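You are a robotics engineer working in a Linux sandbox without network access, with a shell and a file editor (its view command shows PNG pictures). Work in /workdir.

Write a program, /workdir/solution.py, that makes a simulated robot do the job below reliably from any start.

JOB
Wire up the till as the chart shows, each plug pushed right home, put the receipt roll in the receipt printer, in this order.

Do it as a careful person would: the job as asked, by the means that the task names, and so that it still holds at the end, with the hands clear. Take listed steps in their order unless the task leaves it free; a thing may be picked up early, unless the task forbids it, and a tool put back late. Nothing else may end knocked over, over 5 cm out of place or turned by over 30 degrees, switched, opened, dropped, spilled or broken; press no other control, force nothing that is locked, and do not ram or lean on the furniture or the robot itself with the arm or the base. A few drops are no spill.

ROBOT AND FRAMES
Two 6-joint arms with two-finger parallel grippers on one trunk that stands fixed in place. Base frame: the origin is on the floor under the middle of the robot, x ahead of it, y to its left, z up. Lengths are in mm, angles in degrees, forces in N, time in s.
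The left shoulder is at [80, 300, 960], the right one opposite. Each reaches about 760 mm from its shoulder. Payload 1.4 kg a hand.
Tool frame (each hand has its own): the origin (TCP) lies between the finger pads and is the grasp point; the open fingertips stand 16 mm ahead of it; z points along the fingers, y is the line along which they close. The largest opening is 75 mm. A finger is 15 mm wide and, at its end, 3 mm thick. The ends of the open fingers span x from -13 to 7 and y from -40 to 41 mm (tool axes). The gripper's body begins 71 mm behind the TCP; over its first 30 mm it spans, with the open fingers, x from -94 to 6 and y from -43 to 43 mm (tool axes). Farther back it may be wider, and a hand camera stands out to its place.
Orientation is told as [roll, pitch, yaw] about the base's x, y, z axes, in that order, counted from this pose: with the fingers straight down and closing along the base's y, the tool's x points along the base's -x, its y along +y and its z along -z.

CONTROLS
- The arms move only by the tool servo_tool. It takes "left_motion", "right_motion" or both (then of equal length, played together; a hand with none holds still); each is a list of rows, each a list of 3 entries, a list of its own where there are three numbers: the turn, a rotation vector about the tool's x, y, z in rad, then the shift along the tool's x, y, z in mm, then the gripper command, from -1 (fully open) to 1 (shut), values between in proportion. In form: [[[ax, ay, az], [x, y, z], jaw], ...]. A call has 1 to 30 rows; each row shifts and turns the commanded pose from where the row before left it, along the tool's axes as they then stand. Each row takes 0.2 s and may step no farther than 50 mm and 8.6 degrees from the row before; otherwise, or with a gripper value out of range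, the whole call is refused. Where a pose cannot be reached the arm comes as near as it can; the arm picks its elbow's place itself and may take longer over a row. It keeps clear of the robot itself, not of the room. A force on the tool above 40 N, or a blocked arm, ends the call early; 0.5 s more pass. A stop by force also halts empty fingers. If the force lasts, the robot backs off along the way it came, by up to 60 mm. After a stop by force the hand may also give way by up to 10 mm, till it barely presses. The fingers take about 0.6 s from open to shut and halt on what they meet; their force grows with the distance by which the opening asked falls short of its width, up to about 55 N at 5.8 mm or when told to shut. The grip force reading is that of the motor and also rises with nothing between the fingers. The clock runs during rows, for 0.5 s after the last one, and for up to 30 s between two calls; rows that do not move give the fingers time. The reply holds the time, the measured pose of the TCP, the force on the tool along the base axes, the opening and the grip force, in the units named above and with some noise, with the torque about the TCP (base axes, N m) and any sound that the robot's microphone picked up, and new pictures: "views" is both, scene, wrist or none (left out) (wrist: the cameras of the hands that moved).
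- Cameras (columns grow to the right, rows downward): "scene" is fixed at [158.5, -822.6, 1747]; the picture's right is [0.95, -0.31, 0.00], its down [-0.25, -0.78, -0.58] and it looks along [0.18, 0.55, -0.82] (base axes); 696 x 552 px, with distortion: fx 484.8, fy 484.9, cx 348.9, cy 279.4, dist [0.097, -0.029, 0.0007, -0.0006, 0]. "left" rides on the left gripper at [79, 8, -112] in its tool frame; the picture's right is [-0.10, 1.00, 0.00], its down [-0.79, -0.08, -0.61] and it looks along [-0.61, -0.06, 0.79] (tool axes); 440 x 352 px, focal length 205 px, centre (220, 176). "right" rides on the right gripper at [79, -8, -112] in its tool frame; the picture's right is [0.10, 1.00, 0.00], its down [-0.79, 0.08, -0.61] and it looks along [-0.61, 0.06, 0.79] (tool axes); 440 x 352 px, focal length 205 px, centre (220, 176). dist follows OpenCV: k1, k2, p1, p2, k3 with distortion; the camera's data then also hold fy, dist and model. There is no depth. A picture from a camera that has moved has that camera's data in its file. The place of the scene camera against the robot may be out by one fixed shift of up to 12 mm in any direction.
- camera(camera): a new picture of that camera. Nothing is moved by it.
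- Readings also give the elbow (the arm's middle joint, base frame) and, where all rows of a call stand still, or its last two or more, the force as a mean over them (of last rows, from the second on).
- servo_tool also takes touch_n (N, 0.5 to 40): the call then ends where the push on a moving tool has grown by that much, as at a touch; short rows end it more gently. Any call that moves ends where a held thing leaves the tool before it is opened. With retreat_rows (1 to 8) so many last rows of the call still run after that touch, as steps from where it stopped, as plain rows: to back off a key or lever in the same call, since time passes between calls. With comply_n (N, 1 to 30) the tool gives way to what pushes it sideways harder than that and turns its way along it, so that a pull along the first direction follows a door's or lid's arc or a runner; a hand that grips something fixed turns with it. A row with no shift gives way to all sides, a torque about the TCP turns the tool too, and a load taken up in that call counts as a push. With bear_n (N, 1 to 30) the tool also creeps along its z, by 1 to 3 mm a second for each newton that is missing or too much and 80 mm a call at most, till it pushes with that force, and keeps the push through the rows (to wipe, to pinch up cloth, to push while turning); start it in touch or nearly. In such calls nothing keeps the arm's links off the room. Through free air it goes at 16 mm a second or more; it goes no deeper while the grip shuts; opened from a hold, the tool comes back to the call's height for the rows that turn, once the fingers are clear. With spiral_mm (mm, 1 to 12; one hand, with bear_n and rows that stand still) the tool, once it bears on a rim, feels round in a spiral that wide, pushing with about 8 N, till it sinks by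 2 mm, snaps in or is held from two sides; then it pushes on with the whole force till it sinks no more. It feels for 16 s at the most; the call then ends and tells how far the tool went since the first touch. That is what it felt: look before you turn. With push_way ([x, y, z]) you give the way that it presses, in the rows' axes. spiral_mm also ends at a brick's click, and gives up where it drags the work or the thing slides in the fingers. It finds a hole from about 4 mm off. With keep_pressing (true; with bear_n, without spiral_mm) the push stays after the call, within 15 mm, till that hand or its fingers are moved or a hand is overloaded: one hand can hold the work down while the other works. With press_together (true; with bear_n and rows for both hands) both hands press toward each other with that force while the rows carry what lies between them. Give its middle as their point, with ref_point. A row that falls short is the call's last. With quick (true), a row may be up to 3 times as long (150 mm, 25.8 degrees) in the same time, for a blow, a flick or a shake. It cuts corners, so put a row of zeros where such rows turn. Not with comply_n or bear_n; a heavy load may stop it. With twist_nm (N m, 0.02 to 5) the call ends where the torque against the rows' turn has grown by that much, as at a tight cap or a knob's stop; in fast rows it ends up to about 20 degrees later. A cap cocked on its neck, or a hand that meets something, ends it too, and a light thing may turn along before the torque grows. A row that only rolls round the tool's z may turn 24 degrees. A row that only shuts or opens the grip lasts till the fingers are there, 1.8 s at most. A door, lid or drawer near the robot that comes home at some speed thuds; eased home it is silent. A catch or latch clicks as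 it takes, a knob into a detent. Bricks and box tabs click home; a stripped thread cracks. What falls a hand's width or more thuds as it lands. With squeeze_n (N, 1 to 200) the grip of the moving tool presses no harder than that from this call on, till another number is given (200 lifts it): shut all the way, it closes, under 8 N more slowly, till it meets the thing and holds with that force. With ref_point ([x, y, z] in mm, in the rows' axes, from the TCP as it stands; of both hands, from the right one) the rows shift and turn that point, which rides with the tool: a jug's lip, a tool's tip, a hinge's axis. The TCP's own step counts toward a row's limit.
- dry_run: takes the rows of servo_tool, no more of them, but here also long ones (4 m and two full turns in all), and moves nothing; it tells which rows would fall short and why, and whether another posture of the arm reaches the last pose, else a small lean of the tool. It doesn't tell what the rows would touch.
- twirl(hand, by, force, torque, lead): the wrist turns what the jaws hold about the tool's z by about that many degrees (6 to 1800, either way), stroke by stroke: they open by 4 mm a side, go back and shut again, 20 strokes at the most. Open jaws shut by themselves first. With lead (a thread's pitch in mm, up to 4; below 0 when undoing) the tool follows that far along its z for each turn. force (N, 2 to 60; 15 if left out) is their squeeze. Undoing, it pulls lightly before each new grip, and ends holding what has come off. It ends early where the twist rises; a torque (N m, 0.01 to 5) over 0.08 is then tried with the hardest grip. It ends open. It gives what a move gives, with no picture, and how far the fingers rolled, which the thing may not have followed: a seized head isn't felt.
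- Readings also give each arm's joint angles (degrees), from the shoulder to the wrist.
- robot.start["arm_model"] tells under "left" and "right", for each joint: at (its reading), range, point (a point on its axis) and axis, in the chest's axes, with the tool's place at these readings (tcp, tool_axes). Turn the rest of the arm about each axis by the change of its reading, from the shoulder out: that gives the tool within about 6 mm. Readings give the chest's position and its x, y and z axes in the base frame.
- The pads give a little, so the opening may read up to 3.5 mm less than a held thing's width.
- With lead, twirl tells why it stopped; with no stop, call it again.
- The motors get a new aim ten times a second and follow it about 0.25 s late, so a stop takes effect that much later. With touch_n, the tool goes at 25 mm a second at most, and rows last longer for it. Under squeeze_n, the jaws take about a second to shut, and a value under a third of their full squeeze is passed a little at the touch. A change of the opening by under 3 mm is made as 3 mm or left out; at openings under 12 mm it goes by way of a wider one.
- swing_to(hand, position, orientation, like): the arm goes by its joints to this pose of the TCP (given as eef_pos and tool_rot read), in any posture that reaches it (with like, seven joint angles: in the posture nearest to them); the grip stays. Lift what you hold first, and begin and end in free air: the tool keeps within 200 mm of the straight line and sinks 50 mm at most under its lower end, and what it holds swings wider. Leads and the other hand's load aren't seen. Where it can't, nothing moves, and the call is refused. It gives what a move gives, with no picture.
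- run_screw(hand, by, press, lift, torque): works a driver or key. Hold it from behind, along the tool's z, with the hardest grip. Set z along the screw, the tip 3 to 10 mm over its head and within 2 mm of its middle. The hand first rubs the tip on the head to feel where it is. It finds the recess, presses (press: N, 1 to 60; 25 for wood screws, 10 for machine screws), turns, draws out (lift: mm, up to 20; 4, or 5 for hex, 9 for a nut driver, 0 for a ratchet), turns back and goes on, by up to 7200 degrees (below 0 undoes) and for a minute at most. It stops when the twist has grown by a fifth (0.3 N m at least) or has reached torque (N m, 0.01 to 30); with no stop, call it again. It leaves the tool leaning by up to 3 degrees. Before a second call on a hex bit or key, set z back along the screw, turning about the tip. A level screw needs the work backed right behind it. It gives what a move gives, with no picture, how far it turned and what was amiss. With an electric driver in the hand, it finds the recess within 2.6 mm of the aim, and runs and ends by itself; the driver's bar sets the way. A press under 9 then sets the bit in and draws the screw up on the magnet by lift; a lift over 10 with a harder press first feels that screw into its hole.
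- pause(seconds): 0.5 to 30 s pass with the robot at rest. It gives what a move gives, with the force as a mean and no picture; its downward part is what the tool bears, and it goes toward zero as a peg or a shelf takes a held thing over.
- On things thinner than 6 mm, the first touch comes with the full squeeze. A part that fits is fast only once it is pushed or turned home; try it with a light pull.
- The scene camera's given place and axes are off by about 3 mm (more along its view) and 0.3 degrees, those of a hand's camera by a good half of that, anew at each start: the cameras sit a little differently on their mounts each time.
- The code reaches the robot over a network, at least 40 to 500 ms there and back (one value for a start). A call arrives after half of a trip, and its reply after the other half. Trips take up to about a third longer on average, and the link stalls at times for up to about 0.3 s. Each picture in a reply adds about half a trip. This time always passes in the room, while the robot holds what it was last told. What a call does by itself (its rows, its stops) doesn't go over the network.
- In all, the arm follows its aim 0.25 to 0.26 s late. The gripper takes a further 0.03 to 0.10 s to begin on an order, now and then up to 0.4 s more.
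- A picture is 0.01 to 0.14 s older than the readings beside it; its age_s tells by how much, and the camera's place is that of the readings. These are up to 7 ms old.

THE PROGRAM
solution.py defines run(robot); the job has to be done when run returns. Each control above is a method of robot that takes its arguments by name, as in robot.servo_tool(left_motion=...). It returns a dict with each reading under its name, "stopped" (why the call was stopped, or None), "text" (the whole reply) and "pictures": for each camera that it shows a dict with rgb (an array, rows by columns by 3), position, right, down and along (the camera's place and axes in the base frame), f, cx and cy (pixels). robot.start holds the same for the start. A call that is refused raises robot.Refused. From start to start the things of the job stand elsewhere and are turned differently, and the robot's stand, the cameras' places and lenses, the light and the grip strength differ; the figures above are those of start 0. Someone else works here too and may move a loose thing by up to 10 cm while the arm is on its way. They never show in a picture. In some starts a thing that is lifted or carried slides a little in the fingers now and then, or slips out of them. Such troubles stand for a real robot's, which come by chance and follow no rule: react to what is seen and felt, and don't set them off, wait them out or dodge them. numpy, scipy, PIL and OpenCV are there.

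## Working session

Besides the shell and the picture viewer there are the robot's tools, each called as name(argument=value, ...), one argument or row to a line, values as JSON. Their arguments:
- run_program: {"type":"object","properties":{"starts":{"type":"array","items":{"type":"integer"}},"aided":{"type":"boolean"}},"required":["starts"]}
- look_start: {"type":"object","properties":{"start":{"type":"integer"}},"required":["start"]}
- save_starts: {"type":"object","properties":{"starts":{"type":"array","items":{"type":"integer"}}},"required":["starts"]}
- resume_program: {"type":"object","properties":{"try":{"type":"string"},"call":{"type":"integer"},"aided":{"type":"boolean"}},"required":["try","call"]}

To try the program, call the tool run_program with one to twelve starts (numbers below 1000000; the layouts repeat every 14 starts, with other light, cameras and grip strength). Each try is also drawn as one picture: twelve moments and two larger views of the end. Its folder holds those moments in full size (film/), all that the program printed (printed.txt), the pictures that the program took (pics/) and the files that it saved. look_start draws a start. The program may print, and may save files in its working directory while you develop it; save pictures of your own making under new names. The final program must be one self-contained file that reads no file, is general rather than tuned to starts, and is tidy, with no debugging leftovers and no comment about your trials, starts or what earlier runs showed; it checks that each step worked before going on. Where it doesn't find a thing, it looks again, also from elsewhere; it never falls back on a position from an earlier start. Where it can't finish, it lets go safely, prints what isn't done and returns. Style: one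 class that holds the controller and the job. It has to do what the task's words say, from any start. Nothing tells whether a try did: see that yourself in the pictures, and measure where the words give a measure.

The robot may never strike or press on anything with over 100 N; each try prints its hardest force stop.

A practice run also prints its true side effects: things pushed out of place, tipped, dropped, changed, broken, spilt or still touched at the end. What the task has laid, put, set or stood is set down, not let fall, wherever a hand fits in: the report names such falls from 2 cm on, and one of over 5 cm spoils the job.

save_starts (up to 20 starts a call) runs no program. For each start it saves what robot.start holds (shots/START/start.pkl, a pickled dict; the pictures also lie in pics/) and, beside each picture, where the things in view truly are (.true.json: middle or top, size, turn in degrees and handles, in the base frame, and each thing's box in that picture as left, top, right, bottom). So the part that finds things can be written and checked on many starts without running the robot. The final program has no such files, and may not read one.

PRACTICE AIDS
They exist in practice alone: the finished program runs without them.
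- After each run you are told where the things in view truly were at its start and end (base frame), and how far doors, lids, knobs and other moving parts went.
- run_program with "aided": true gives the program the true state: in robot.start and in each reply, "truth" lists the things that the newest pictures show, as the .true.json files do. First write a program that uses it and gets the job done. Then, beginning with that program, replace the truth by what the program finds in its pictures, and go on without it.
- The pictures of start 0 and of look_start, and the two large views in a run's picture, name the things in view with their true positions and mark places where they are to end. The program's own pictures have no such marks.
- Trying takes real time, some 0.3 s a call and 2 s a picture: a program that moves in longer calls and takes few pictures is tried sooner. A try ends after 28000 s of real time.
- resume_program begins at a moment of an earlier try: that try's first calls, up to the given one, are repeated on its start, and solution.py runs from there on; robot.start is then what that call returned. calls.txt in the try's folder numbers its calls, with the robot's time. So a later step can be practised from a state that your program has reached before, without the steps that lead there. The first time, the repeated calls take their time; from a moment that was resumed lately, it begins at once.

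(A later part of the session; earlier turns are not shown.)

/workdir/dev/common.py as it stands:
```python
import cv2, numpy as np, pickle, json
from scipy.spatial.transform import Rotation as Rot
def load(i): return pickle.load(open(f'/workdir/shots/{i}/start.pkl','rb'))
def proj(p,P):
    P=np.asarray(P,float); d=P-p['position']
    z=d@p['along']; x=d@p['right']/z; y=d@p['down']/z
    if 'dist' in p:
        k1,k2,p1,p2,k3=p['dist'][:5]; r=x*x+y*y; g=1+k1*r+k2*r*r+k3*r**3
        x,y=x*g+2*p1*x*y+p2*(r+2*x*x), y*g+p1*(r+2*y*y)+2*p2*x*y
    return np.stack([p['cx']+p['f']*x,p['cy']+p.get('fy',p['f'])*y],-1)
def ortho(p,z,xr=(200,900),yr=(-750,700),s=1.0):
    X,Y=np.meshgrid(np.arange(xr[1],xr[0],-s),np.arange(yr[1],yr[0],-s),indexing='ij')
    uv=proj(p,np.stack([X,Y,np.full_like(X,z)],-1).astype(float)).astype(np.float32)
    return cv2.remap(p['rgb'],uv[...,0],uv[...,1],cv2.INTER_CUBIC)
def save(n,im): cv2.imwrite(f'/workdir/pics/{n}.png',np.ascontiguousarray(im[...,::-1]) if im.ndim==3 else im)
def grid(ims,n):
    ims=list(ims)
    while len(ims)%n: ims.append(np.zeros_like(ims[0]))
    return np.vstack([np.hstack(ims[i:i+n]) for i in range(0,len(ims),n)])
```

View /workdir/runs/002_start9/pics/000_scene.png

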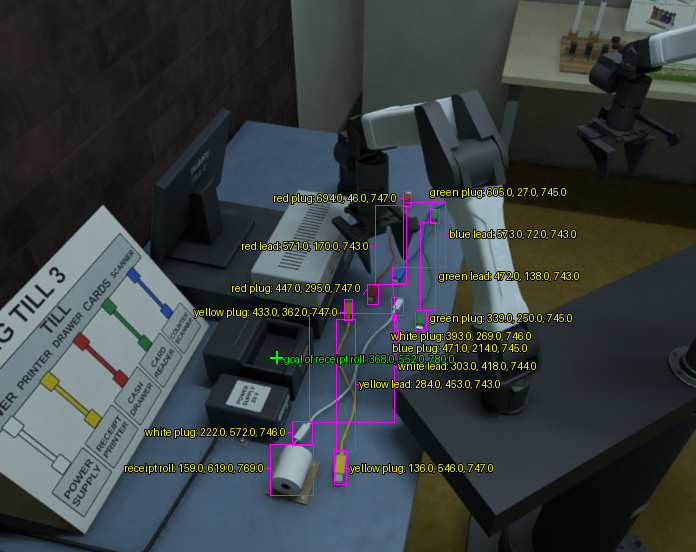

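```bash
cd /workdir; cat > dev/base.py <<'EOF'
import numpy as np, pickle, time, os, cv2
from scipy.spatial.transform import Rotation as Rot
R0=np.diag([-1.,1.,-1.])
def rpy(r,p,y): return Rot.from_euler('xyz',[r,p,y],degrees=True).as_matrix()@R0
def torpy(R): return Rot.from_matrix(R@R0).as_euler('xyz',degrees=True)
class X:
    def __init__(s,robot):
        s.robot=robot; s.r=robot.start; s.log=[]; s.jaw={'left':-1,'right':-1}
        s.cmd={h:s.pose(h) for h in ('left','right')}
    def pose(s,h): return np.array(s.r[h+'_eef_pos']),rpy(*s.r[h+'_tool_rot'])
    def call(s,name,**k):
        r=getattr(s.robot,name)(**k); s.log.append((name,k,r))
        if 'left_eef_pos' in r: s.r=r
        return r
    def rows(s,a,b,jaw,step=30,turn=7):
        (p0,Ra),(p1,Rb)=a,b
        w=Rot.from_matrix(Ra.T@Rb).as_rotvec()
        n=int(max(1,np.ceil(np.linalg.norm(p1-p0)/step),np.ceil(np.degrees(np.linalg.norm(w))/turn)))
        out=[]
        for i in range(n):
            Ri=Ra@Rot.from_rotvec(w*i/n).as_matrix()
            out.append([(w/n).tolist(),(Ri.T@(p1-p0)/n).tolist(),jaw])
        return out
    def go(s,h,p,R,frm='meas',still=0,step=30,**k):
        p=np.array(p,float)
        rows=s.rows(s.pose(h) if frm=='meas' else s.cmd[h],(p,R),s.jaw[h],step)+[[[0,0,0],[0,0,0],s.jaw[h]]]*still
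        r=s.call('servo_tool',**{h+'_motion':rows},**k); s.cmd[h]=(p,R); s.show(h,p,R); return r
    def show(s,h,p=None,R=None):
        q,Q=s.pose(h); r=s.r
        e='' if p is None else f'err {np.round(q-p,1)} {np.round(np.degrees(Rot.from_matrix(Q@R.T).as_rotvec()),1)}'
        print(len(s.log),r['time'],h,q,r[h+'_tool_rot'],e,'F',r[h+'_force'],'w',r[h+'_width'],r[h+'_finger_force'],r['stopped'])
    def dump(s,n='log.pkl'): pickle.dump(s.log,open(n,'wb'))
EOF
cat dev/base.py > solution.py; cat >> solution.py <<'EOF'
def run(robot):
    x=X(robot); print(os.getcwd(),[a for a in dir(robot) if a[0]!='_'])
    h='left'
    x.go(h,[400,100,900],rpy(0,-30,0),views='both'); print(x.r['text'])
    for i in range(2):
        x.call('servo_tool',left_motion=[[[0,0,0],[0,0,0],-1]]*2); x.show(h)
    x.go(h,[440,-50,850],rpy(0,-30,0),frm='cmd',views='wrist')
    for i in range(8):
        x.call('servo_tool',left_motion=[[[0,0,0],[0,1,0],-1]]); x.show(h)
    for i in range(8):
        x.call('servo_tool',left_motion=[[[0,0,0],[0,-1,0],-1]]); x.show(h)
    x.go(h,[480,-50,830],rpy(0,-30,0),frm='cmd',views='wrist')
    x.go(h,[470,120,800],rpy(0,-30,0),frm='cmd',views='wrist')
    x.jaw[h]=0.6
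    x.go(h,[480,120,800],rpy(0,-30,0),frm='cmd',still=3,views='wrist')
    x.jaw[h]=-1
    x.go(h,[400,250,900],rpy(0,0,0),frm='cmd',views='both')
    h='right'
    x.go(h,[440,-200,850],rpy(0,-30,0),frm='cmd',views='wrist')
    x.go(h,[470,-330,800],rpy(0,-30,0),frm='cmd',views='wrist')
    x.go(h,[400,-170,830],rpy(0,-30,90),frm='cmd',views='both')
    x.go(h,[455,-170,790],rpy(0,-30,93),frm='cmd',views='both')
    print(x.call('dry_run',right_motion=x.rows(x.cmd[h],(np.array([480,-517,760.]),rpy(0,-30,-87)),-1))['text'])
    x.dump()
EOF
```

```text
(no output)
```

run_program(
  starts=[2],
  aided=true,
)

```text
start 2: the program ran to its end; ended at 36 s after 29 calls; force stops 1, the hardest at 40 N; side effects: none; picture: runs/003_start2/film.png
truly, at the start (base frame, mm): white lead middle [327.0, 206.0, 743.0]; white plug middle [347.0, 33.0, 746.0], turned -173.0 degrees; white plug middle [307.0, 378.0, 746.0], turned 7.0 degrees; yellow lead middle [419.0, 111.0, 743.0]; yellow plug middle [445.0, -62.0, 747.0], turned -171.0 degrees; yellow plug middle [393.0, 285.0, 747.0], turned 8.0 degrees; red lead middle [469.0, -342.0, 743.0]; red plug middle [459.0, -167.0, 747.0], turned 3.0 degrees; red plug middle [479.0, -517.0, 747.0], turned -177.0 degrees; green lead middle [313.0, -277.0, 743.0]; green plug middle [310.0, -103.0, 745.0], turned 1.0 degrees; green plug middle [316.0, -450.0, 745.0], turned -179.0 degrees; blue lead middle [415.0, -340.0, 743.0]; blue plug middle [393.0, -168.0, 745.0], turned 7.0 degrees; blue plug middle [437.0, -512.0, 745.0], turned -173.0 degrees; receipt roll middle [450.0, 325.0, 769.0], turned 0.0 degrees
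truly, at the end (base frame, mm): white lead middle [327.0, 206.0, 743.0]; white plug middle [347.0, 33.0, 746.0], turned -173.0 degrees; white plug middle [307.0, 378.0, 746.0], turned 7.0 degrees; yellow lead middle [419.0, 111.0, 743.0]; yellow plug middle [445.0, -62.0, 747.0], turned -171.0 degrees; yellow plug middle [393.0, 285.0, 747.0], turned 8.0 degrees; red lead middle [469.0, -342.0, 743.0]; red plug middle [459.0, -167.0, 747.0], turned 3.0 degrees; red plug middle [479.0, -517.0, 747.0], turned -177.0 degrees; green lead middle [313.0, -277.0, 743.0]; green plug middle [310.0, -103.0, 745.0], turned 1.0 degrees; green plug middle [316.0, -450.0, 745.0], turned -179.0 degrees; blue lead middle [415.0, -340.0, 743.0]; blue plug middle [393.0, -168.0, 745.0], turned 7.0 degrees; blue plug middle [437.0, -512.0, 745.0], turned -173.0 degrees; receipt roll middle [450.0, 325.0, 769.0], turned 0.0 degrees
 -30.1, -0.5]  F [-1.8, 3.8, 0.4] w 75.0 0.0 None
7 8.8 left [440.  -49.2 853.3] [-0.7, -30.1, -0.5]  F [-2.4, 4.1, 0.6] w 75.0 0.0 None
8 9.6 left [440.5 -48.7 853.4] [-0.7, -30.1, -0.4]  F [-1.0, 0.9, -0.4] w 75.0 0.1 None
9 10.5 left [441.1 -48.2 853.3] [-0.7, -30.1, -0.4]  F [0.9, 0.1, -0.2] w 75.0 0.0 None
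10 11.3 left [441.1 -48.2 853.3] [-0.7, -30.1, -0.4]  F [2.3, -1.7, 1.1] w 75.0 0.2 None
11 12.3 left [441.  -47.8 853. ] [-0.6, -30.0, -0.4]  F [3.9, -3.3, 1.7] w 75.0 0.0 None
12 13.1 left [440.6 -46.6 851.7] [-0.5, -29.9, -0.4]  F [2.6, -3.9, 1.8] w 75.0 0.1 None
13 14.0 left [440.5 -46.6 851.6] [-0.4, -29.9, -0.4]  F [1.4, -2.7, 0.2] w 75.0 0.1 None
14 14.8 left [440.4 -46.6 851.5] [-0.4, -29.9, -0.5]  F [0.7, -1.3, 0.4] w 75.0 0.1 None
15 15.7 left [440.1 -46.8 851.5] [-0.4, -29.9, -0.5]  F [-0.3, 0.8, 0.1] w 75.0 0.0 None
16 16.5 left [439.3 -47.2 851.6] [-0.4, -29.8, -0.5]  F [-2.9, 2.8, -1.0] w 75.0 0.1 None
17 17.4 left [438.9 -47.7 851.6] [-0.4, -29.8, -0.6]  F [-4.0, 5.3, -0.3] w 75.0 0.1 None
18 18.2 left [438.9 -48.1 851.6] [-0.4, -29.9, -0.6]  F [-3.2, 4.9, -1.5] w 75.0 0.1 None
19 19.1 left [438.6 -48.4 851.6] [-0.4, -29.9, -0.7]  F [-6.3, 7.2, -1.9] w 75.0 0.0 None
20 19.9 left [439.1 -48.9 852.8] [-0.5, -29.9, -0.6]  F [-6.0, 8.1, -1.3] w 75.0 0.1 None
21 21.0 left [470.2 -56.7 841.3] [-1.0, -30.2, 0.1] err [-9.8 -6.7 11.3] [-0.9 -0.2 -0.4] F [-10.8, 6.7, 1.6] w 75.0 0.1 None
22 22.9 left [466.3  74.9 817. ] [-6.0, -31.3, -2.0] err [ -3.7 -45.1  17. ] [-5.2 -1.2 -5.1] F [-3.1, -8.6, 6.0] w 75.0 0.2 None
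23 24.4 left [477.5 116.3 803. ] [-1.1, -30.5, 0.0] err [-2.5 -3.7  3. ] [-1.  -0.5 -0.6] F [-7.0, 2.8, 0.6] w 14.7 0.0 None
24 26.6 left [403.4 248.8 885.6] [1.0, 0.3, 1.0] err [  3.4  -1.2 -14.4] [1.  0.3 1. ] F [-1.1, -0.3, -2.9] w 74.8 0.1 None
25 28.3 right [ 429.5 -199.7  839.2] [-0.3, -25.8, 2.1] err [-10.5   0.3 -10.8] [-0.3  4.2  2. ] F [6.8, 1.5, -1.5] w 75.0 0.0 None
26 30.5 right [ 464.3 -309.   806.9] [2.4, -29.5, 0.9] err [-5.7 21.   6.9] [2.1 0.5 2.1] F [-0.4, -0.1, 0.5] w 74.9 0.1 stopped in row 5 (right hand): the force on the tool passed its limit at 40 N (the readings are from after the stop); the commanded pose is now the measured one
27 33.8 right [ 392.9 -157.6  844.6] [0.0, -31.4, 89.1] err [-7.1 12.4 14.6] [ 1.4 -0.  -0.9] F [-4.6, -1.4, -0.9] w 75.0 0.1 None
28 35.2 right [ 428.6 -153.   809. ] [3.8, -31.3, 91.8] err [-26.4  17.   19. ] [1.2 3.3 0.7] F [-12.6, -0.4, 3.6] w 74.5 0.1 None
every row is in reach
```

```bash
cd /workdir; ls -R runs/003_start2 | head -60; head -c 3500 runs/003_start2/printed.txt; cat runs/003_start2/calls.txt | head -8 | cut -c1-300
```

```text
runs/003_start2:
calls.txt
film
film.png
log.pkl
pics
printed.txt
solution.py

runs/003_start2/film:
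00_0s.png
01_2s.png
02_7s.png
03_7s.png
04_12s.png
05_17s.png
06_23s.png
07_27s.png
08_34s.png
09_34s.png
10_35s.png
11_36s.png

runs/003_start2/pics:
000_left.json
000_left.png
000_right.json
000_right.png
000_scene.json
000_scene.png
001_left.json
001_left.png
001_scene.json
001_scene.png
004_left.json
004_left.png
024_left.json
024_left.png
025_left.json
025_left.png
027_left.json
027_left.png
028_left.json
028_left.png
028_scene.json
028_scene.png
029_right.json
029_right.png
030_right.json
030_right.png
031_right.json
031_right.png
031_scene.json
031_scene.png
032_right.json
032_right.png
032_scene.json
032_scene.png
/workdir/runs/003_start2 ['Refused', 'start']
1 2.0 left [397.7 100.1 894.8] [0.3, -27.7, -2.3] err [-2.3  0.1 -5.2] [ 0.3  2.3 -2.2] F [3.9, -3.1, 0.1] w 75.0 0.1 None
time: 2.0
left_eef_pos: [397.7, 100.1, 894.8]
left_tool_rot: [0.3, -27.7, -2.3]
left_force: [3.9, -3.1, 0.1]
left_moment: [0.08, 0.08, -0.11]
left_width: 75.0
left_finger_force: 0.1
left_joint angles: [33.6, 15.8, 0.0, 107.4, 32.8, 104.3, 28.4]
left_elbow: [135.9, 249.0, 1213.9]
right_eef_pos: [396.5, -305.0, 882.8]
right_tool_rot: [-0.7, -0.1, 0.4]
right_force: [-0.6, 0.3, 0.1]
right_moment: [-0.02, -0.03, 0.0]
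right_width: 75.0
right_finger_force: 0.0
right_joint angles: [-0.4, 26.7, 0.0, 93.9, 59.4, 90.7, -0.8]
right_elbow: [199.0, -301.0, 1195.9]
left joints allow a turn about the tool's z of: [150.0, -90.0]
chest position: [-0.1, -0.0, 960.2]
chest axes: [[1.0, 0.0, 0.0], [0.0, 1.0, 0.0], [0.0, 0.0, 1.0]]
2 3.2 left [400.7 100.5 895.7] [0.6, -28.7, -1.4]  F [5.0, -2.8, 0.5] w 75.0 0.1 None
3 4.3 left [400.6 100.5 895.7] [0.6, -28.7, -1.4]  F [4.7, -3.9, 1.5] w 75.0 0.0 None
4 6.1 left [441.3 -53.1 854.1] [-1.6, -30.6, -0.5] err [ 1.3 -3.1  4.1] [-1.4 -0.6 -1.3] F [-6.1, 7.7, -0.7] w 75.0 0.1 None
5 7.0 left [439.3 -49.6 853.3] [-0.7, -30.0, -0.6]  F [-6.4, 8.7, -0.5] w 75.0 0.0 None
6 7.9 left [439.8 -49.2 853.4] [-0.7, -30.1, -0.5]  F [-1.8, 3.8, 0.4] w 75.0 0.0 None
7 8.8 left [440.  -49.2 853.3] [-0.7, -30.1, -0.5]  F [-2.4, 4.1, 0.6] w 75.0 0.0 None
8 9.6 left [440.5 -48.7 853.4] [-0.7, -30.1, -0.4]  F [-1.0, 0.9, -0.4] w 75.0 0.1 None
9 10.5 left [441.1 -48.2 853.3] [-0.7, -30.1, -0.4]  F [0.9, 0.1, -0.2] w 75.0 0.0 None
10 11.3 left [441.1 -48.2 853.3] [-0.7, -30.1, -0.4]  F [2.3, -1.7, 1.1] w 75.0 0.2 None
11 12.3 left [441.  -47.8 853. ] [-0.6, -30.0, -0.4]  F [3.9, -3.3, 1.7] w 75.0 0.0 None
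12 13.1 left [440.6 -46.6 851.7] [-0.5, -29.9, -0.4]  F [2.6, -3.9, 1.8] w 75.0 0.1 None
13 14.0 left [440.5 -46.6 851.6] [-0.4, -29.9, -0.4]  F [1.4, -2.7, 0.2] w 75.0 0.1 None
14 14.8 left [440.4 -46.6 851.5] [-0.4, -29.9, -0.5]  F [0.7, -1.3, 0.4] w 75.0 0.1 None
15 15.7 left [440.1 -46.8 851.5] [-0.4, -29.9, -0.5]  F [-0.3, 0.8, 0.1] w 75.0 0.0 None
16 16.5 left [439.3 -47.2 851.6] [-0.4, -29.8, -0.5]  F [-2.9, 2.8, -1.0] w 75.0 0.1 None
17 17.4 left [438.9 -47.7 851.6] [-0.4, -29.8, -0.6]  F [-4.0, 5.3, -0.3] w 75.0 0.1 None
18 18.2 left [438.9 -48.1 851.6] [-0.4, -29.9, -0.6]  F [-3.2, 4.9, -1.5] w 75.0 0.1 None
19 19.1 left [438.6 -48.4 851.6] [-0.4, -29.9, -0.7]  F [-6.3, 7.2, -1.9] w 75.0 0.0 None
20 19.9 left [439.1 -48.9 852.8] [-0.5, -29.9, -0.6]  F [-6.0, 8.1, -1.3] w 75.0 0.1 None
21 21.0 left [470.2 -56.7 841.3] [-1.0, -30.2, 0.1] err [-9.8 -6.7 11.3] [-0.9 -0.2 -0.4] F [-10.8, 6.7, 1.6] w 75.0 0.1 None
22 22.9 left [466.3  74.9 817. ] [-6.0, -31.3, -2.0] err [ -3.7 -45.1  17. ] [-5.2 -1.2 -5.1] F [-3.1, -8.6, 6.0] w 75.0 0.2 None
23 24.4 left [477.5 116.3 803. ] [-1.1, -30.5, 0.0] err [-2.5 -3.7  3. ] [-1.  -0.5 -0.6] F [-7.0, 2.8, 0.6] w 14.7 0.0 None
24 26.6 left [403.4 248.8 885.6] [1.0, 0.3, 1.0] err [  3.4  -1.2 -14.4] [1.  0.3 1. ] F [-1.1, -0.3, -2.9] w 74.8 0.1 None
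25 28.3 right [ 429.5 -199.7  839.2] [-0.3, -25.8, 2.1] err [-10.5   0.3 -10.8] [-0.3  4.2  2. ] F [6.8, 1.5, -1.5] w 75.0 0.0 None
26 30.5 right [ 464.3 -309.   806.9] [2.4, -29.5, 0.9] err [-5.7 21.   6.9] [2.1 0.5 2.1] F [-0.4, -0.1, 0.5] w 74.9 0.1 stopped in row 5 (right hand): the force on the tool passed its limit at 40 N (the readings are from after the stop); the commanded po1 2.0 s servo_tool
2 3.2 s servo_tool
3 4.3 s servo_tool
4 6.1 s servo_tool
5 7.0 s servo_tool
6 7.9 s servo_tool
7 8.8 s servo_tool
8 9.6 s servo_tool
```

View /workdir/runs/003_start2/film.png

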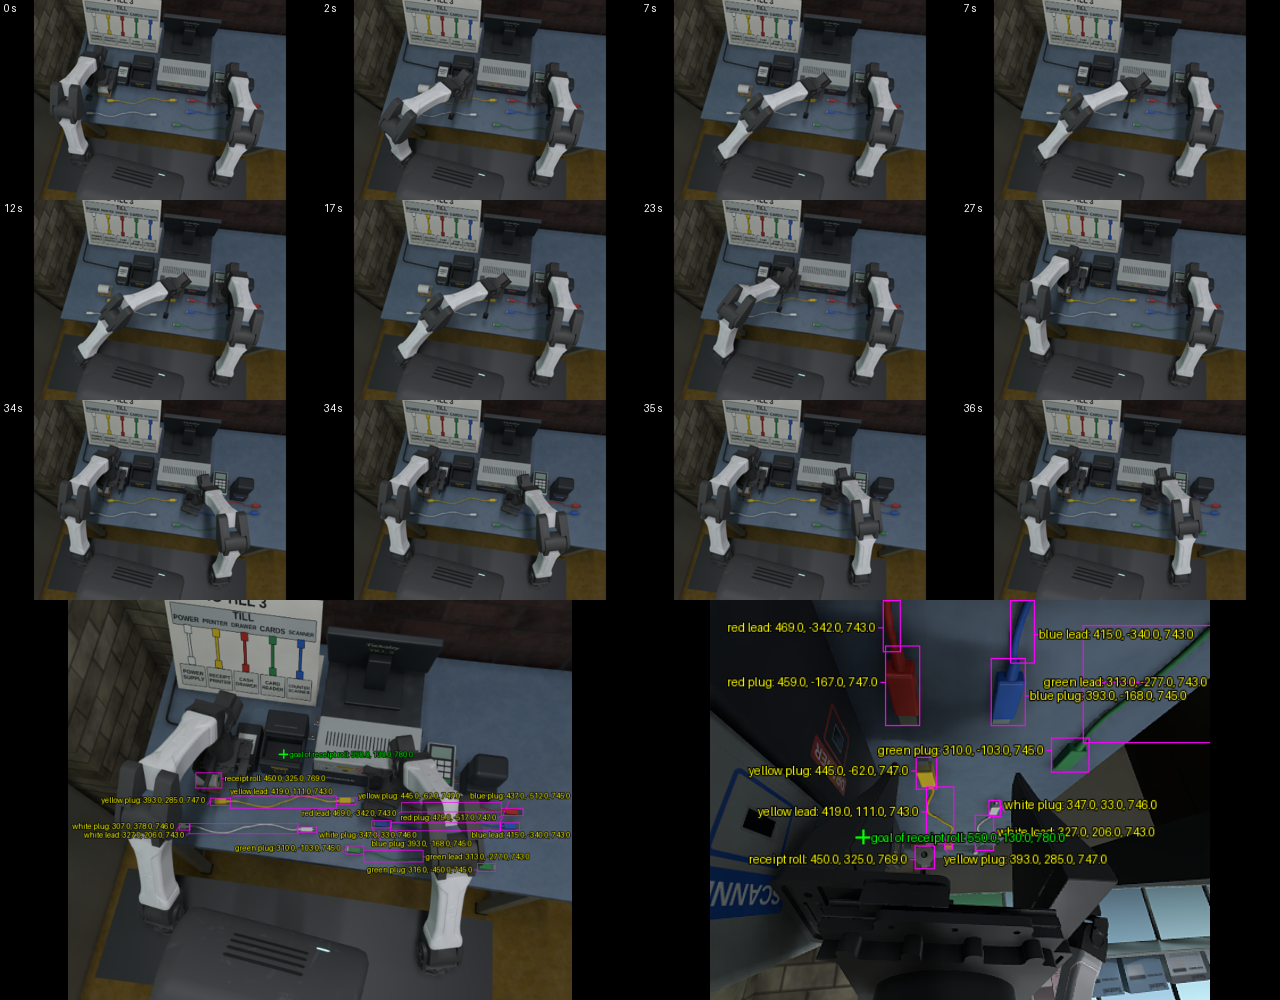

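```bash
cd /workdir/dev; python3 -c "
from common import *
L=pickle.load(open('../runs/003_start2/log.pkl','rb'))
ims=[]
for n,k,r in L:
    for c,p in r.get('pictures',{}).items():
        if c!='scene': ims.append(cv2.resize(p['rgb'][::-1,::-1],None,fx=1.5,fy=1.5,interpolation=cv2.INTER_CUBIC))
save('z',grid([ims[i] for i in (0,1,2,4,6,7)],2))
print(L[0][2].keys()); print(L[0][2]['truth'])
print(L[-1][2])
"
```

```text
dict_keys(['stopped', 'text', 'time', 'left_eef_pos', 'left_tool_rot', 'left_force', 'left_moment', 'left_width', 'left_finger_force', 'left_joint angles', 'left_elbow', 'right_eef_pos', 'right_tool_rot', 'right_force', 'right_moment', 'right_width', 'right_finger_force', 'right_joint angles', 'right_elbow', "left joints allow a turn about the tool's z of", 'chest position', 'chest axes', 'truth', 'pictures'])
[{'name': 'white lead', 'centre': [327.0, 206.0, 743.0], 'corners': [[310.0, 355.0, 746.0], [310.0, 355.0, 746.0], [344.0, 57.0, 746.0], [344.0, 57.0, 746.0]], 'top_z': 746.0}, {'name': 'white plug', 'centre': [347.0, 33.0, 746.0], 'size': [13.0, 13.0, 52.0], 'yaw': -173.0, 'tilt': 90, 'foot_top_z': [740.0, 753.0]}, {'name': 'yellow lead', 'centre': [419.0, 111.0, 743.0], 'corners': [[397.0, 260.0, 747.0], [397.0, 260.0, 747.0], [441.0, -37.0, 747.0], [441.0, -37.0, 747.0]], 'top_z': 747.0}, {'name': 'yellow plug', 'centre': [445.0, -62.0, 747.0], 'size': [16.0, 14.0, 55.0], 'yaw': -171.0, 'tilt': 90, 'foot_top_z': [740.0, 754.0]}, {'name': 'yellow plug', 'centre': [393.0, 285.0, 747.0], 'size': [16.0, 14.0, 55.0], 'yaw': 8.0, 'tilt': 90, 'foot_top_z': [740.0, 754.0]}, {'name': 'red lead', 'centre': [469.0, -342.0, 743.0], 'corners': [[460.0, -192.0, 747.0], [460.0, -192.0, 747.0], [477.0, -492.0, 747.0], [477.0, -492.0, 747.0]], 'top_z': 747.0},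 {'name': 'red plug', 'centre': [459.0, -167.0, 747.0], 'size': [16.0, 14.0, 55.0], 'yaw': 3.0, 'tilt': 90, 'foot_top_z': [740.0, 754.0]}, {'name': 'red plug', 'centre': [479.0, -517.0, 747.0], 'size': [16.0, 14.0, 55.0], 'yaw': -177.0, 'tilt': 90, 'foot_top_z': [740.0, 754.0]}, {'name': 'green lead', 'centre': [313.0, -277.0, 743.0], 'corners': [[310.0, -127.0, 745.0], [310.0, -127.0, 745.0], [316.0, -427.0, 745.0], [316.0, -427.0, 745.0]], 'top_z': 745.0}, {'name': 'green plug', 'centre': [310.0, -103.0, 745.0], 'size': [17.0, 11.0, 51.0], 'yaw': 1.0, 'tilt': 90, 'foot_top_z': [740.0, 751.0]}, {'name': 'green plug', 'centre': [316.0, -450.0, 745.0], 'size': [17.0, 11.0, 51.0], 'yaw': -179.0, 'tilt': 90, 'foot_top_z': [740.0, 751.0]}, {'name': 'blue lead', 'centre': [415.0, -340.0, 743.0], 'corners': [[396.0, -191.0, 745.0], [396.0, -191.0, 745.0], [434.0, -489.0, 745.0], [434.0, -489.0, 745.0]], 'top_z': 745.0}, {'name': 'blue plug', 'centre': [393.0, -168.0, 745.0], 'size': [17.0, 11.0, 51.0], 'yaw': 7.0, 'tilt': 90, 'foot_top_z': [740.0, 751.0]}, {'name': 'blue plug', 'centre': [437.0, -512.0, 745.0], 'size': [17.0, 11.0, 51.0], 'yaw': -173.0, 'tilt': 90, 'foot_top_z': [740.0, 751.0]}, {'name': 'receipt roll', 'centre': [450.0, 325.0, 769.0], 'size': [47.0, 47.0, 57.0], 'yaw': 0.0, 'tilt': 90, 'foot_top_z': [745.0, 792.0]}]
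{'stopped': None, 'text': 'every row is in reach', 'every row is in reach': '', 'truth': [{'name': 'white lead', 'centre': [327.0, 206.0, 743.0], 'corners': [[310.0, 355.0, 746.0], [310.0, 355.0, 746.0], [344.0, 57.0, 746.0], [344.0, 57.0, 746.0]], 'top_z': 746.0}, {'name': 'white plug', 'centre': [347.0, 33.0, 746.0], 'size': [13.0, 13.0, 52.0], 'yaw': -173.0, 'tilt': 90, 'foot_top_z': [740.0, 753.0]}, {'name': 'white plug', 'centre': [307.0, 378.0, 746.0], 'size': [13.0, 13.0, 52.0], 'yaw': 7.0, 'tilt': 90, 'foot_top_z': [740.0, 753.0]}, {'name': 'yellow lead', 'centre': [419.0, 111.0, 743.0], 'corners': [[397.0, 260.0, 747.0], [397.0, 260.0, 747.0], [441.0, -37.0, 747.0], [441.0, -37.0, 747.0]], 'top_z': 747.0}, {'name': 'yellow plug', 'centre': [445.0, -62.0, 747.0], 'size': [16.0, 14.0, 55.0], 'yaw': -171.0, 'tilt': 90, 'foot_top_z': [740.0, 754.0]}, {'name': 'yellow plug', 'centre': [393.0, 285.0, 747.0], 'size': [16.0, 14.0, 55.0], 'yaw': 8.0, 'tilt': 90, 'foot_top_z': [740.0, 754.0]}, {'name': 'red lead', 'centre': [469.0, -342.0, 743.0], 'corners': [[460.0, -192.0, 747.0], [460.0, -192.0, 747.0], [477.0, -492.0, 747.0], [477.0, -492.0, 747.0]], 'top_z': 747.0}, {'name': 'red plug', 'centre': [459.0, -167.0, 747.0], 'size': [16.0, 14.0, 55.0], 'yaw': 3.0, 'tilt': 90, 'foot_top_z': [740.0, 754.0]}, {'name': 'red plug', 'centre': [479.0, -517.0, 747.0], 'size': [16.0, 14.0, 55.0], 'yaw': -177.0, 'tilt': 90, 'foot_top_z': [740.0, 754.0]}, {'name': 'green lead', 'centre': [313.0, -277.0, 743.0], 'corners': [[310.0, -127.0, 745.0], [310.0, -127.0, 745.0], [316.0, -427.0, 745.0], [316.0, -427.0, 745.0]], 'top_z': 745.0}, {'name': 'green plug', 'centre': [310.0, -103.0, 745.0], 'size': [17.0, 11.0, 51.0], 'yaw': 1.0, 'tilt': 90, 'foot_top_z': [740.0, 751.0]}, {'name': 'green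 plug', 'centre': [316.0, -450.0, 745.0], 'size': [17.0, 11.0, 51.0], 'yaw': -179.0, 'tilt': 90, 'foot_top_z': [740.0, 751.0]}, {'name': 'blue lead', 'centre': [415.0, -340.0, 743.0], 'corners': [[396.0, -191.0, 745.0], [396.0, -191.0, 745.0], [434.0, -489.0, 745.0], [434.0, -489.0, 745.0]], 'top_z': 745.0}, {'name': 'blue plug', 'centre': [393.0, -168.0, 745.0], 'size': [17.0, 11.0, 51.0], 'yaw': 7.0, 'tilt': 90, 'foot_top_z': [740.0, 751.0]}, {'name': 'blue plug', 'centre': [437.0, -512.0, 745.0], 'size': [17.0, 11.0, 51.0], 'yaw': -173.0, 'tilt': 90, 'foot_top_z': [740.0, 751.0]}, {'name': 'receipt roll', 'centre': [450.0, 325.0, 769.0], 'size': [47.0, 47.0, 57.0], 'yaw': 0.0, 'tilt': 90, 'foot_top_z': [745.0, 792.0]}], 'pictures': {}}
```

View /workdir/pics/z.png

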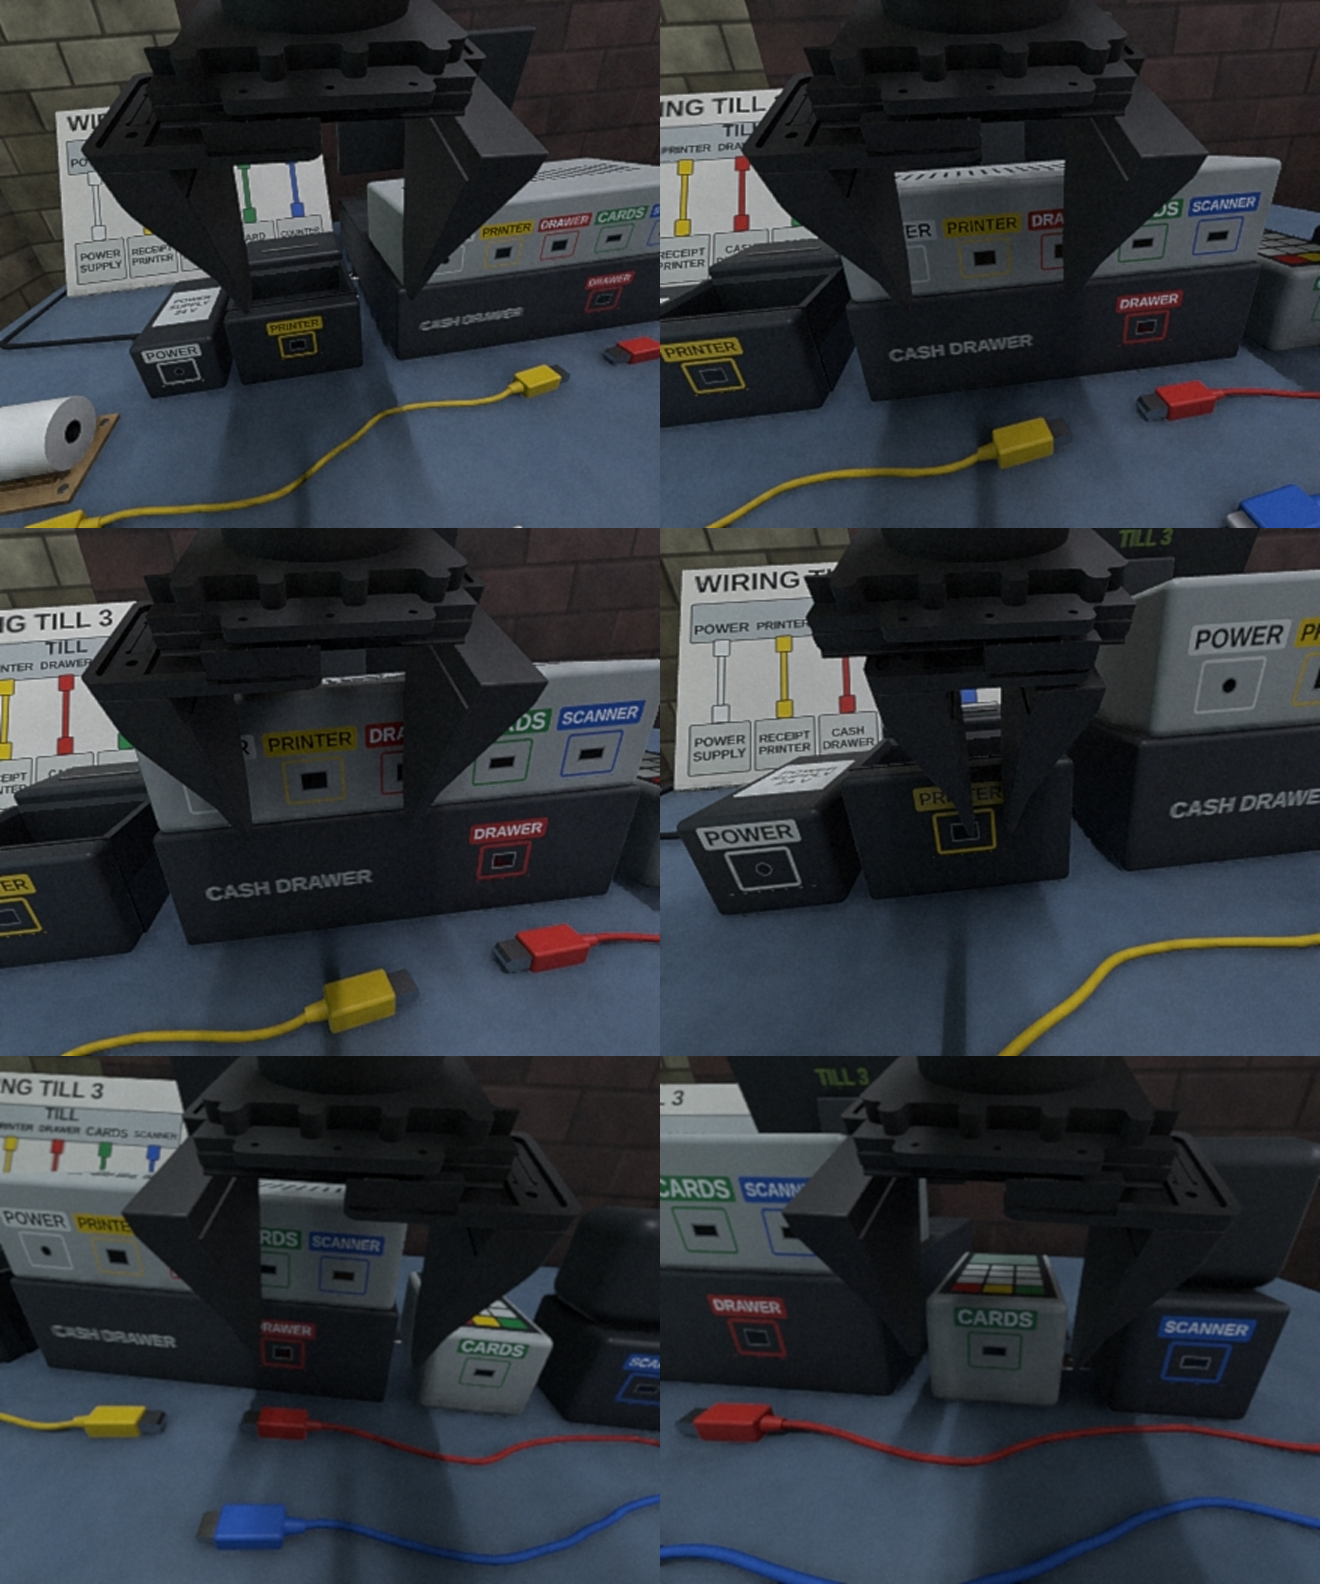

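```bash
cd /workdir/dev; cat >> common.py <<'EOF'
def truth(i):
    T={}
    for c in ['scene','left','right']:
        for t in json.load(open(f'/workdir/shots/{i}/pics/000_{c}.true.json'))['things']: T[(t['name'],tuple(t['centre']))]=t
    return list(T.values())
def station(i):
    "pose of frame with roll at (-50,+325)"
    t=[t for t in truth(i%14) if t['name']=='receipt roll'][0]
    R=Rot.from_euler('z',t['yaw'],degrees=True).as_matrix()
    return np.array([*t['centre'][:2],740.])-R@[-50,325,0],R
def sortho(p,st,z,xr=(-300,450),yr=(-650,500),s=1.0):
    X,Y=np.meshgrid(np.arange(xr[1],xr[0],-s),np.arange(yr[1],yr[0],-s),indexing='ij')
    uv=proj(p,np.stack([X,Y,np.full_like(X,z)],-1).astype(float)@st[1].T+st[0]).astype(np.float32)
    return cv2.remap(p['rgb'],uv[...,0],uv[...,1],cv2.INTER_CUBIC)
EOF
python3 -c "
from common import *
ims=[]
for i in range(14):
    print(i,station(i)[0])
    im=sortho(load(i)['pictures']['scene'],station(i),55,xr=(-100,200),yr=(-450,400),s=1.25)
    for y in range(-400,400,100): cv2.line(im,(int((400-y)/1.25),0),(int((400-y)/1.25),240),(255,0,255),1)
    for x in (0,100): cv2.line(im,(0,int((200-x)/1.25)),(900,int((200-x)/1.25)),(255,0,255),1)
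    ims.append(im)
save('z',grid([ims[i] for i in (0,1,4,5,7,8,9,11,12,13)],2))
"
```

```text
0 [ 550. -100.  740.]
1 [ 500. -100.  740.]
2 [500.   0. 740.]
3 [500.   0. 740.]
4 [550. -50. 740.]
5 [ 500. -100.  740.]
6 [500. -50. 740.]
7 [ 500. -100.  740.]
8 [500.   0. 740.]
9 [424.16504294 424.54563517 740.        ]
10 [550. -50. 740.]
11 [500.  50. 740.]
12 [500.  50. 740.]
13 [500. -50. 740.]
```

View /workdir/pics/z.png

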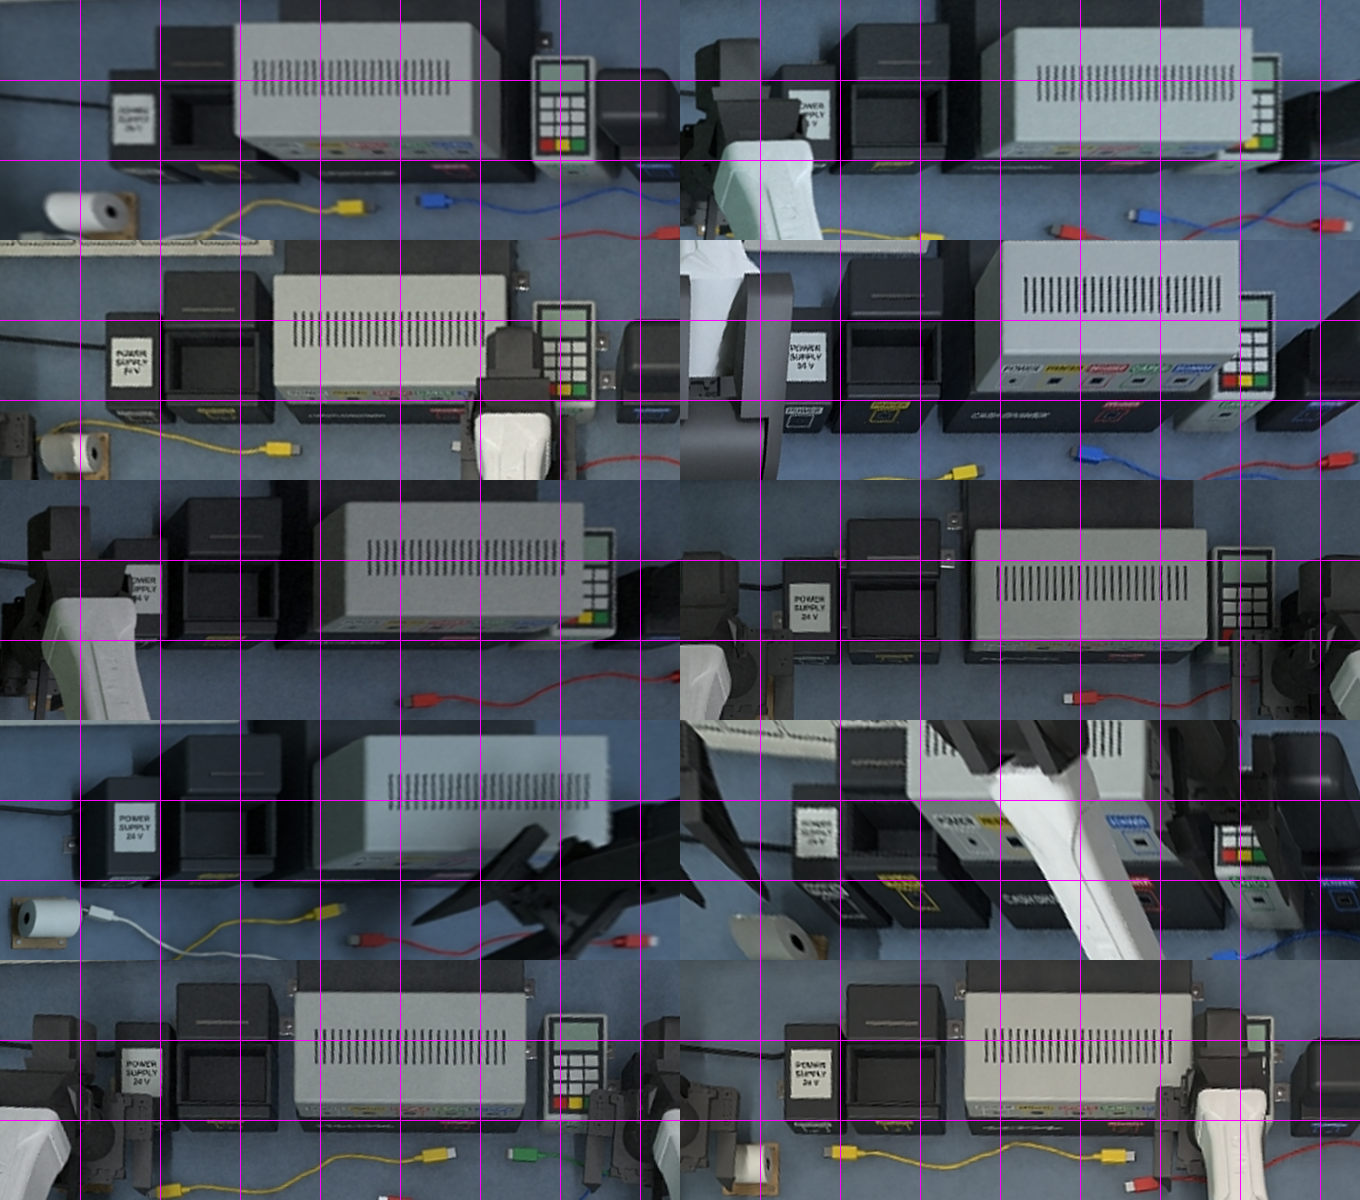

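```bash
cd /workdir; cat dev/base.py > solution.py; cat >> solution.py <<'EOF'
def run(robot):
    x=X(robot)
    t=[t for t in robot.start['truth'] if t['name']=='receipt roll'][0]
    S=Rot.from_euler('z',t['yaw'],degrees=True).as_matrix(); o=np.array([*t['centre'][:2],740.])-S@[-50,325,0]
    rng=np.random.default_rng(1)
    for h,ys in (('left',[230,130,30,-60,-150]),('right',[-370,-300,-200,-110,-20])):
        home=x.cmd[h]
        for y in ys:
            for k in range(5):
                if k==0: p=[-90,y,100]; a=(0,-35,0)
                elif k==1: p=[-65,y,55]; a=(0,-35,0)
                else: p=[rng.uniform(-170,-110),y+rng.uniform(-30,30),rng.uniform(60,170)]; a=(rng.uniform(-10,10),rng.uniform(-35,-10),rng.uniform(-50,50))
                x.jaw[h]=-1 if k!=1 else 0.6
                x.go(h,o+S@p,S@rpy(*a),frm='cmd',still=5,views='wrist')
        x.go(h,o+S@[-150,ys[-1],160],S@rpy(0,-20,0),frm='cmd')
        x.go(h,[250,450 if h=='left' else -450,900],home[1],frm='cmd',still=3,views='scene')
    x.log.insert(0,('start',dict(o=o,S=S),robot.start))
    x.dump()
EOF
```

```text
(no output)
```

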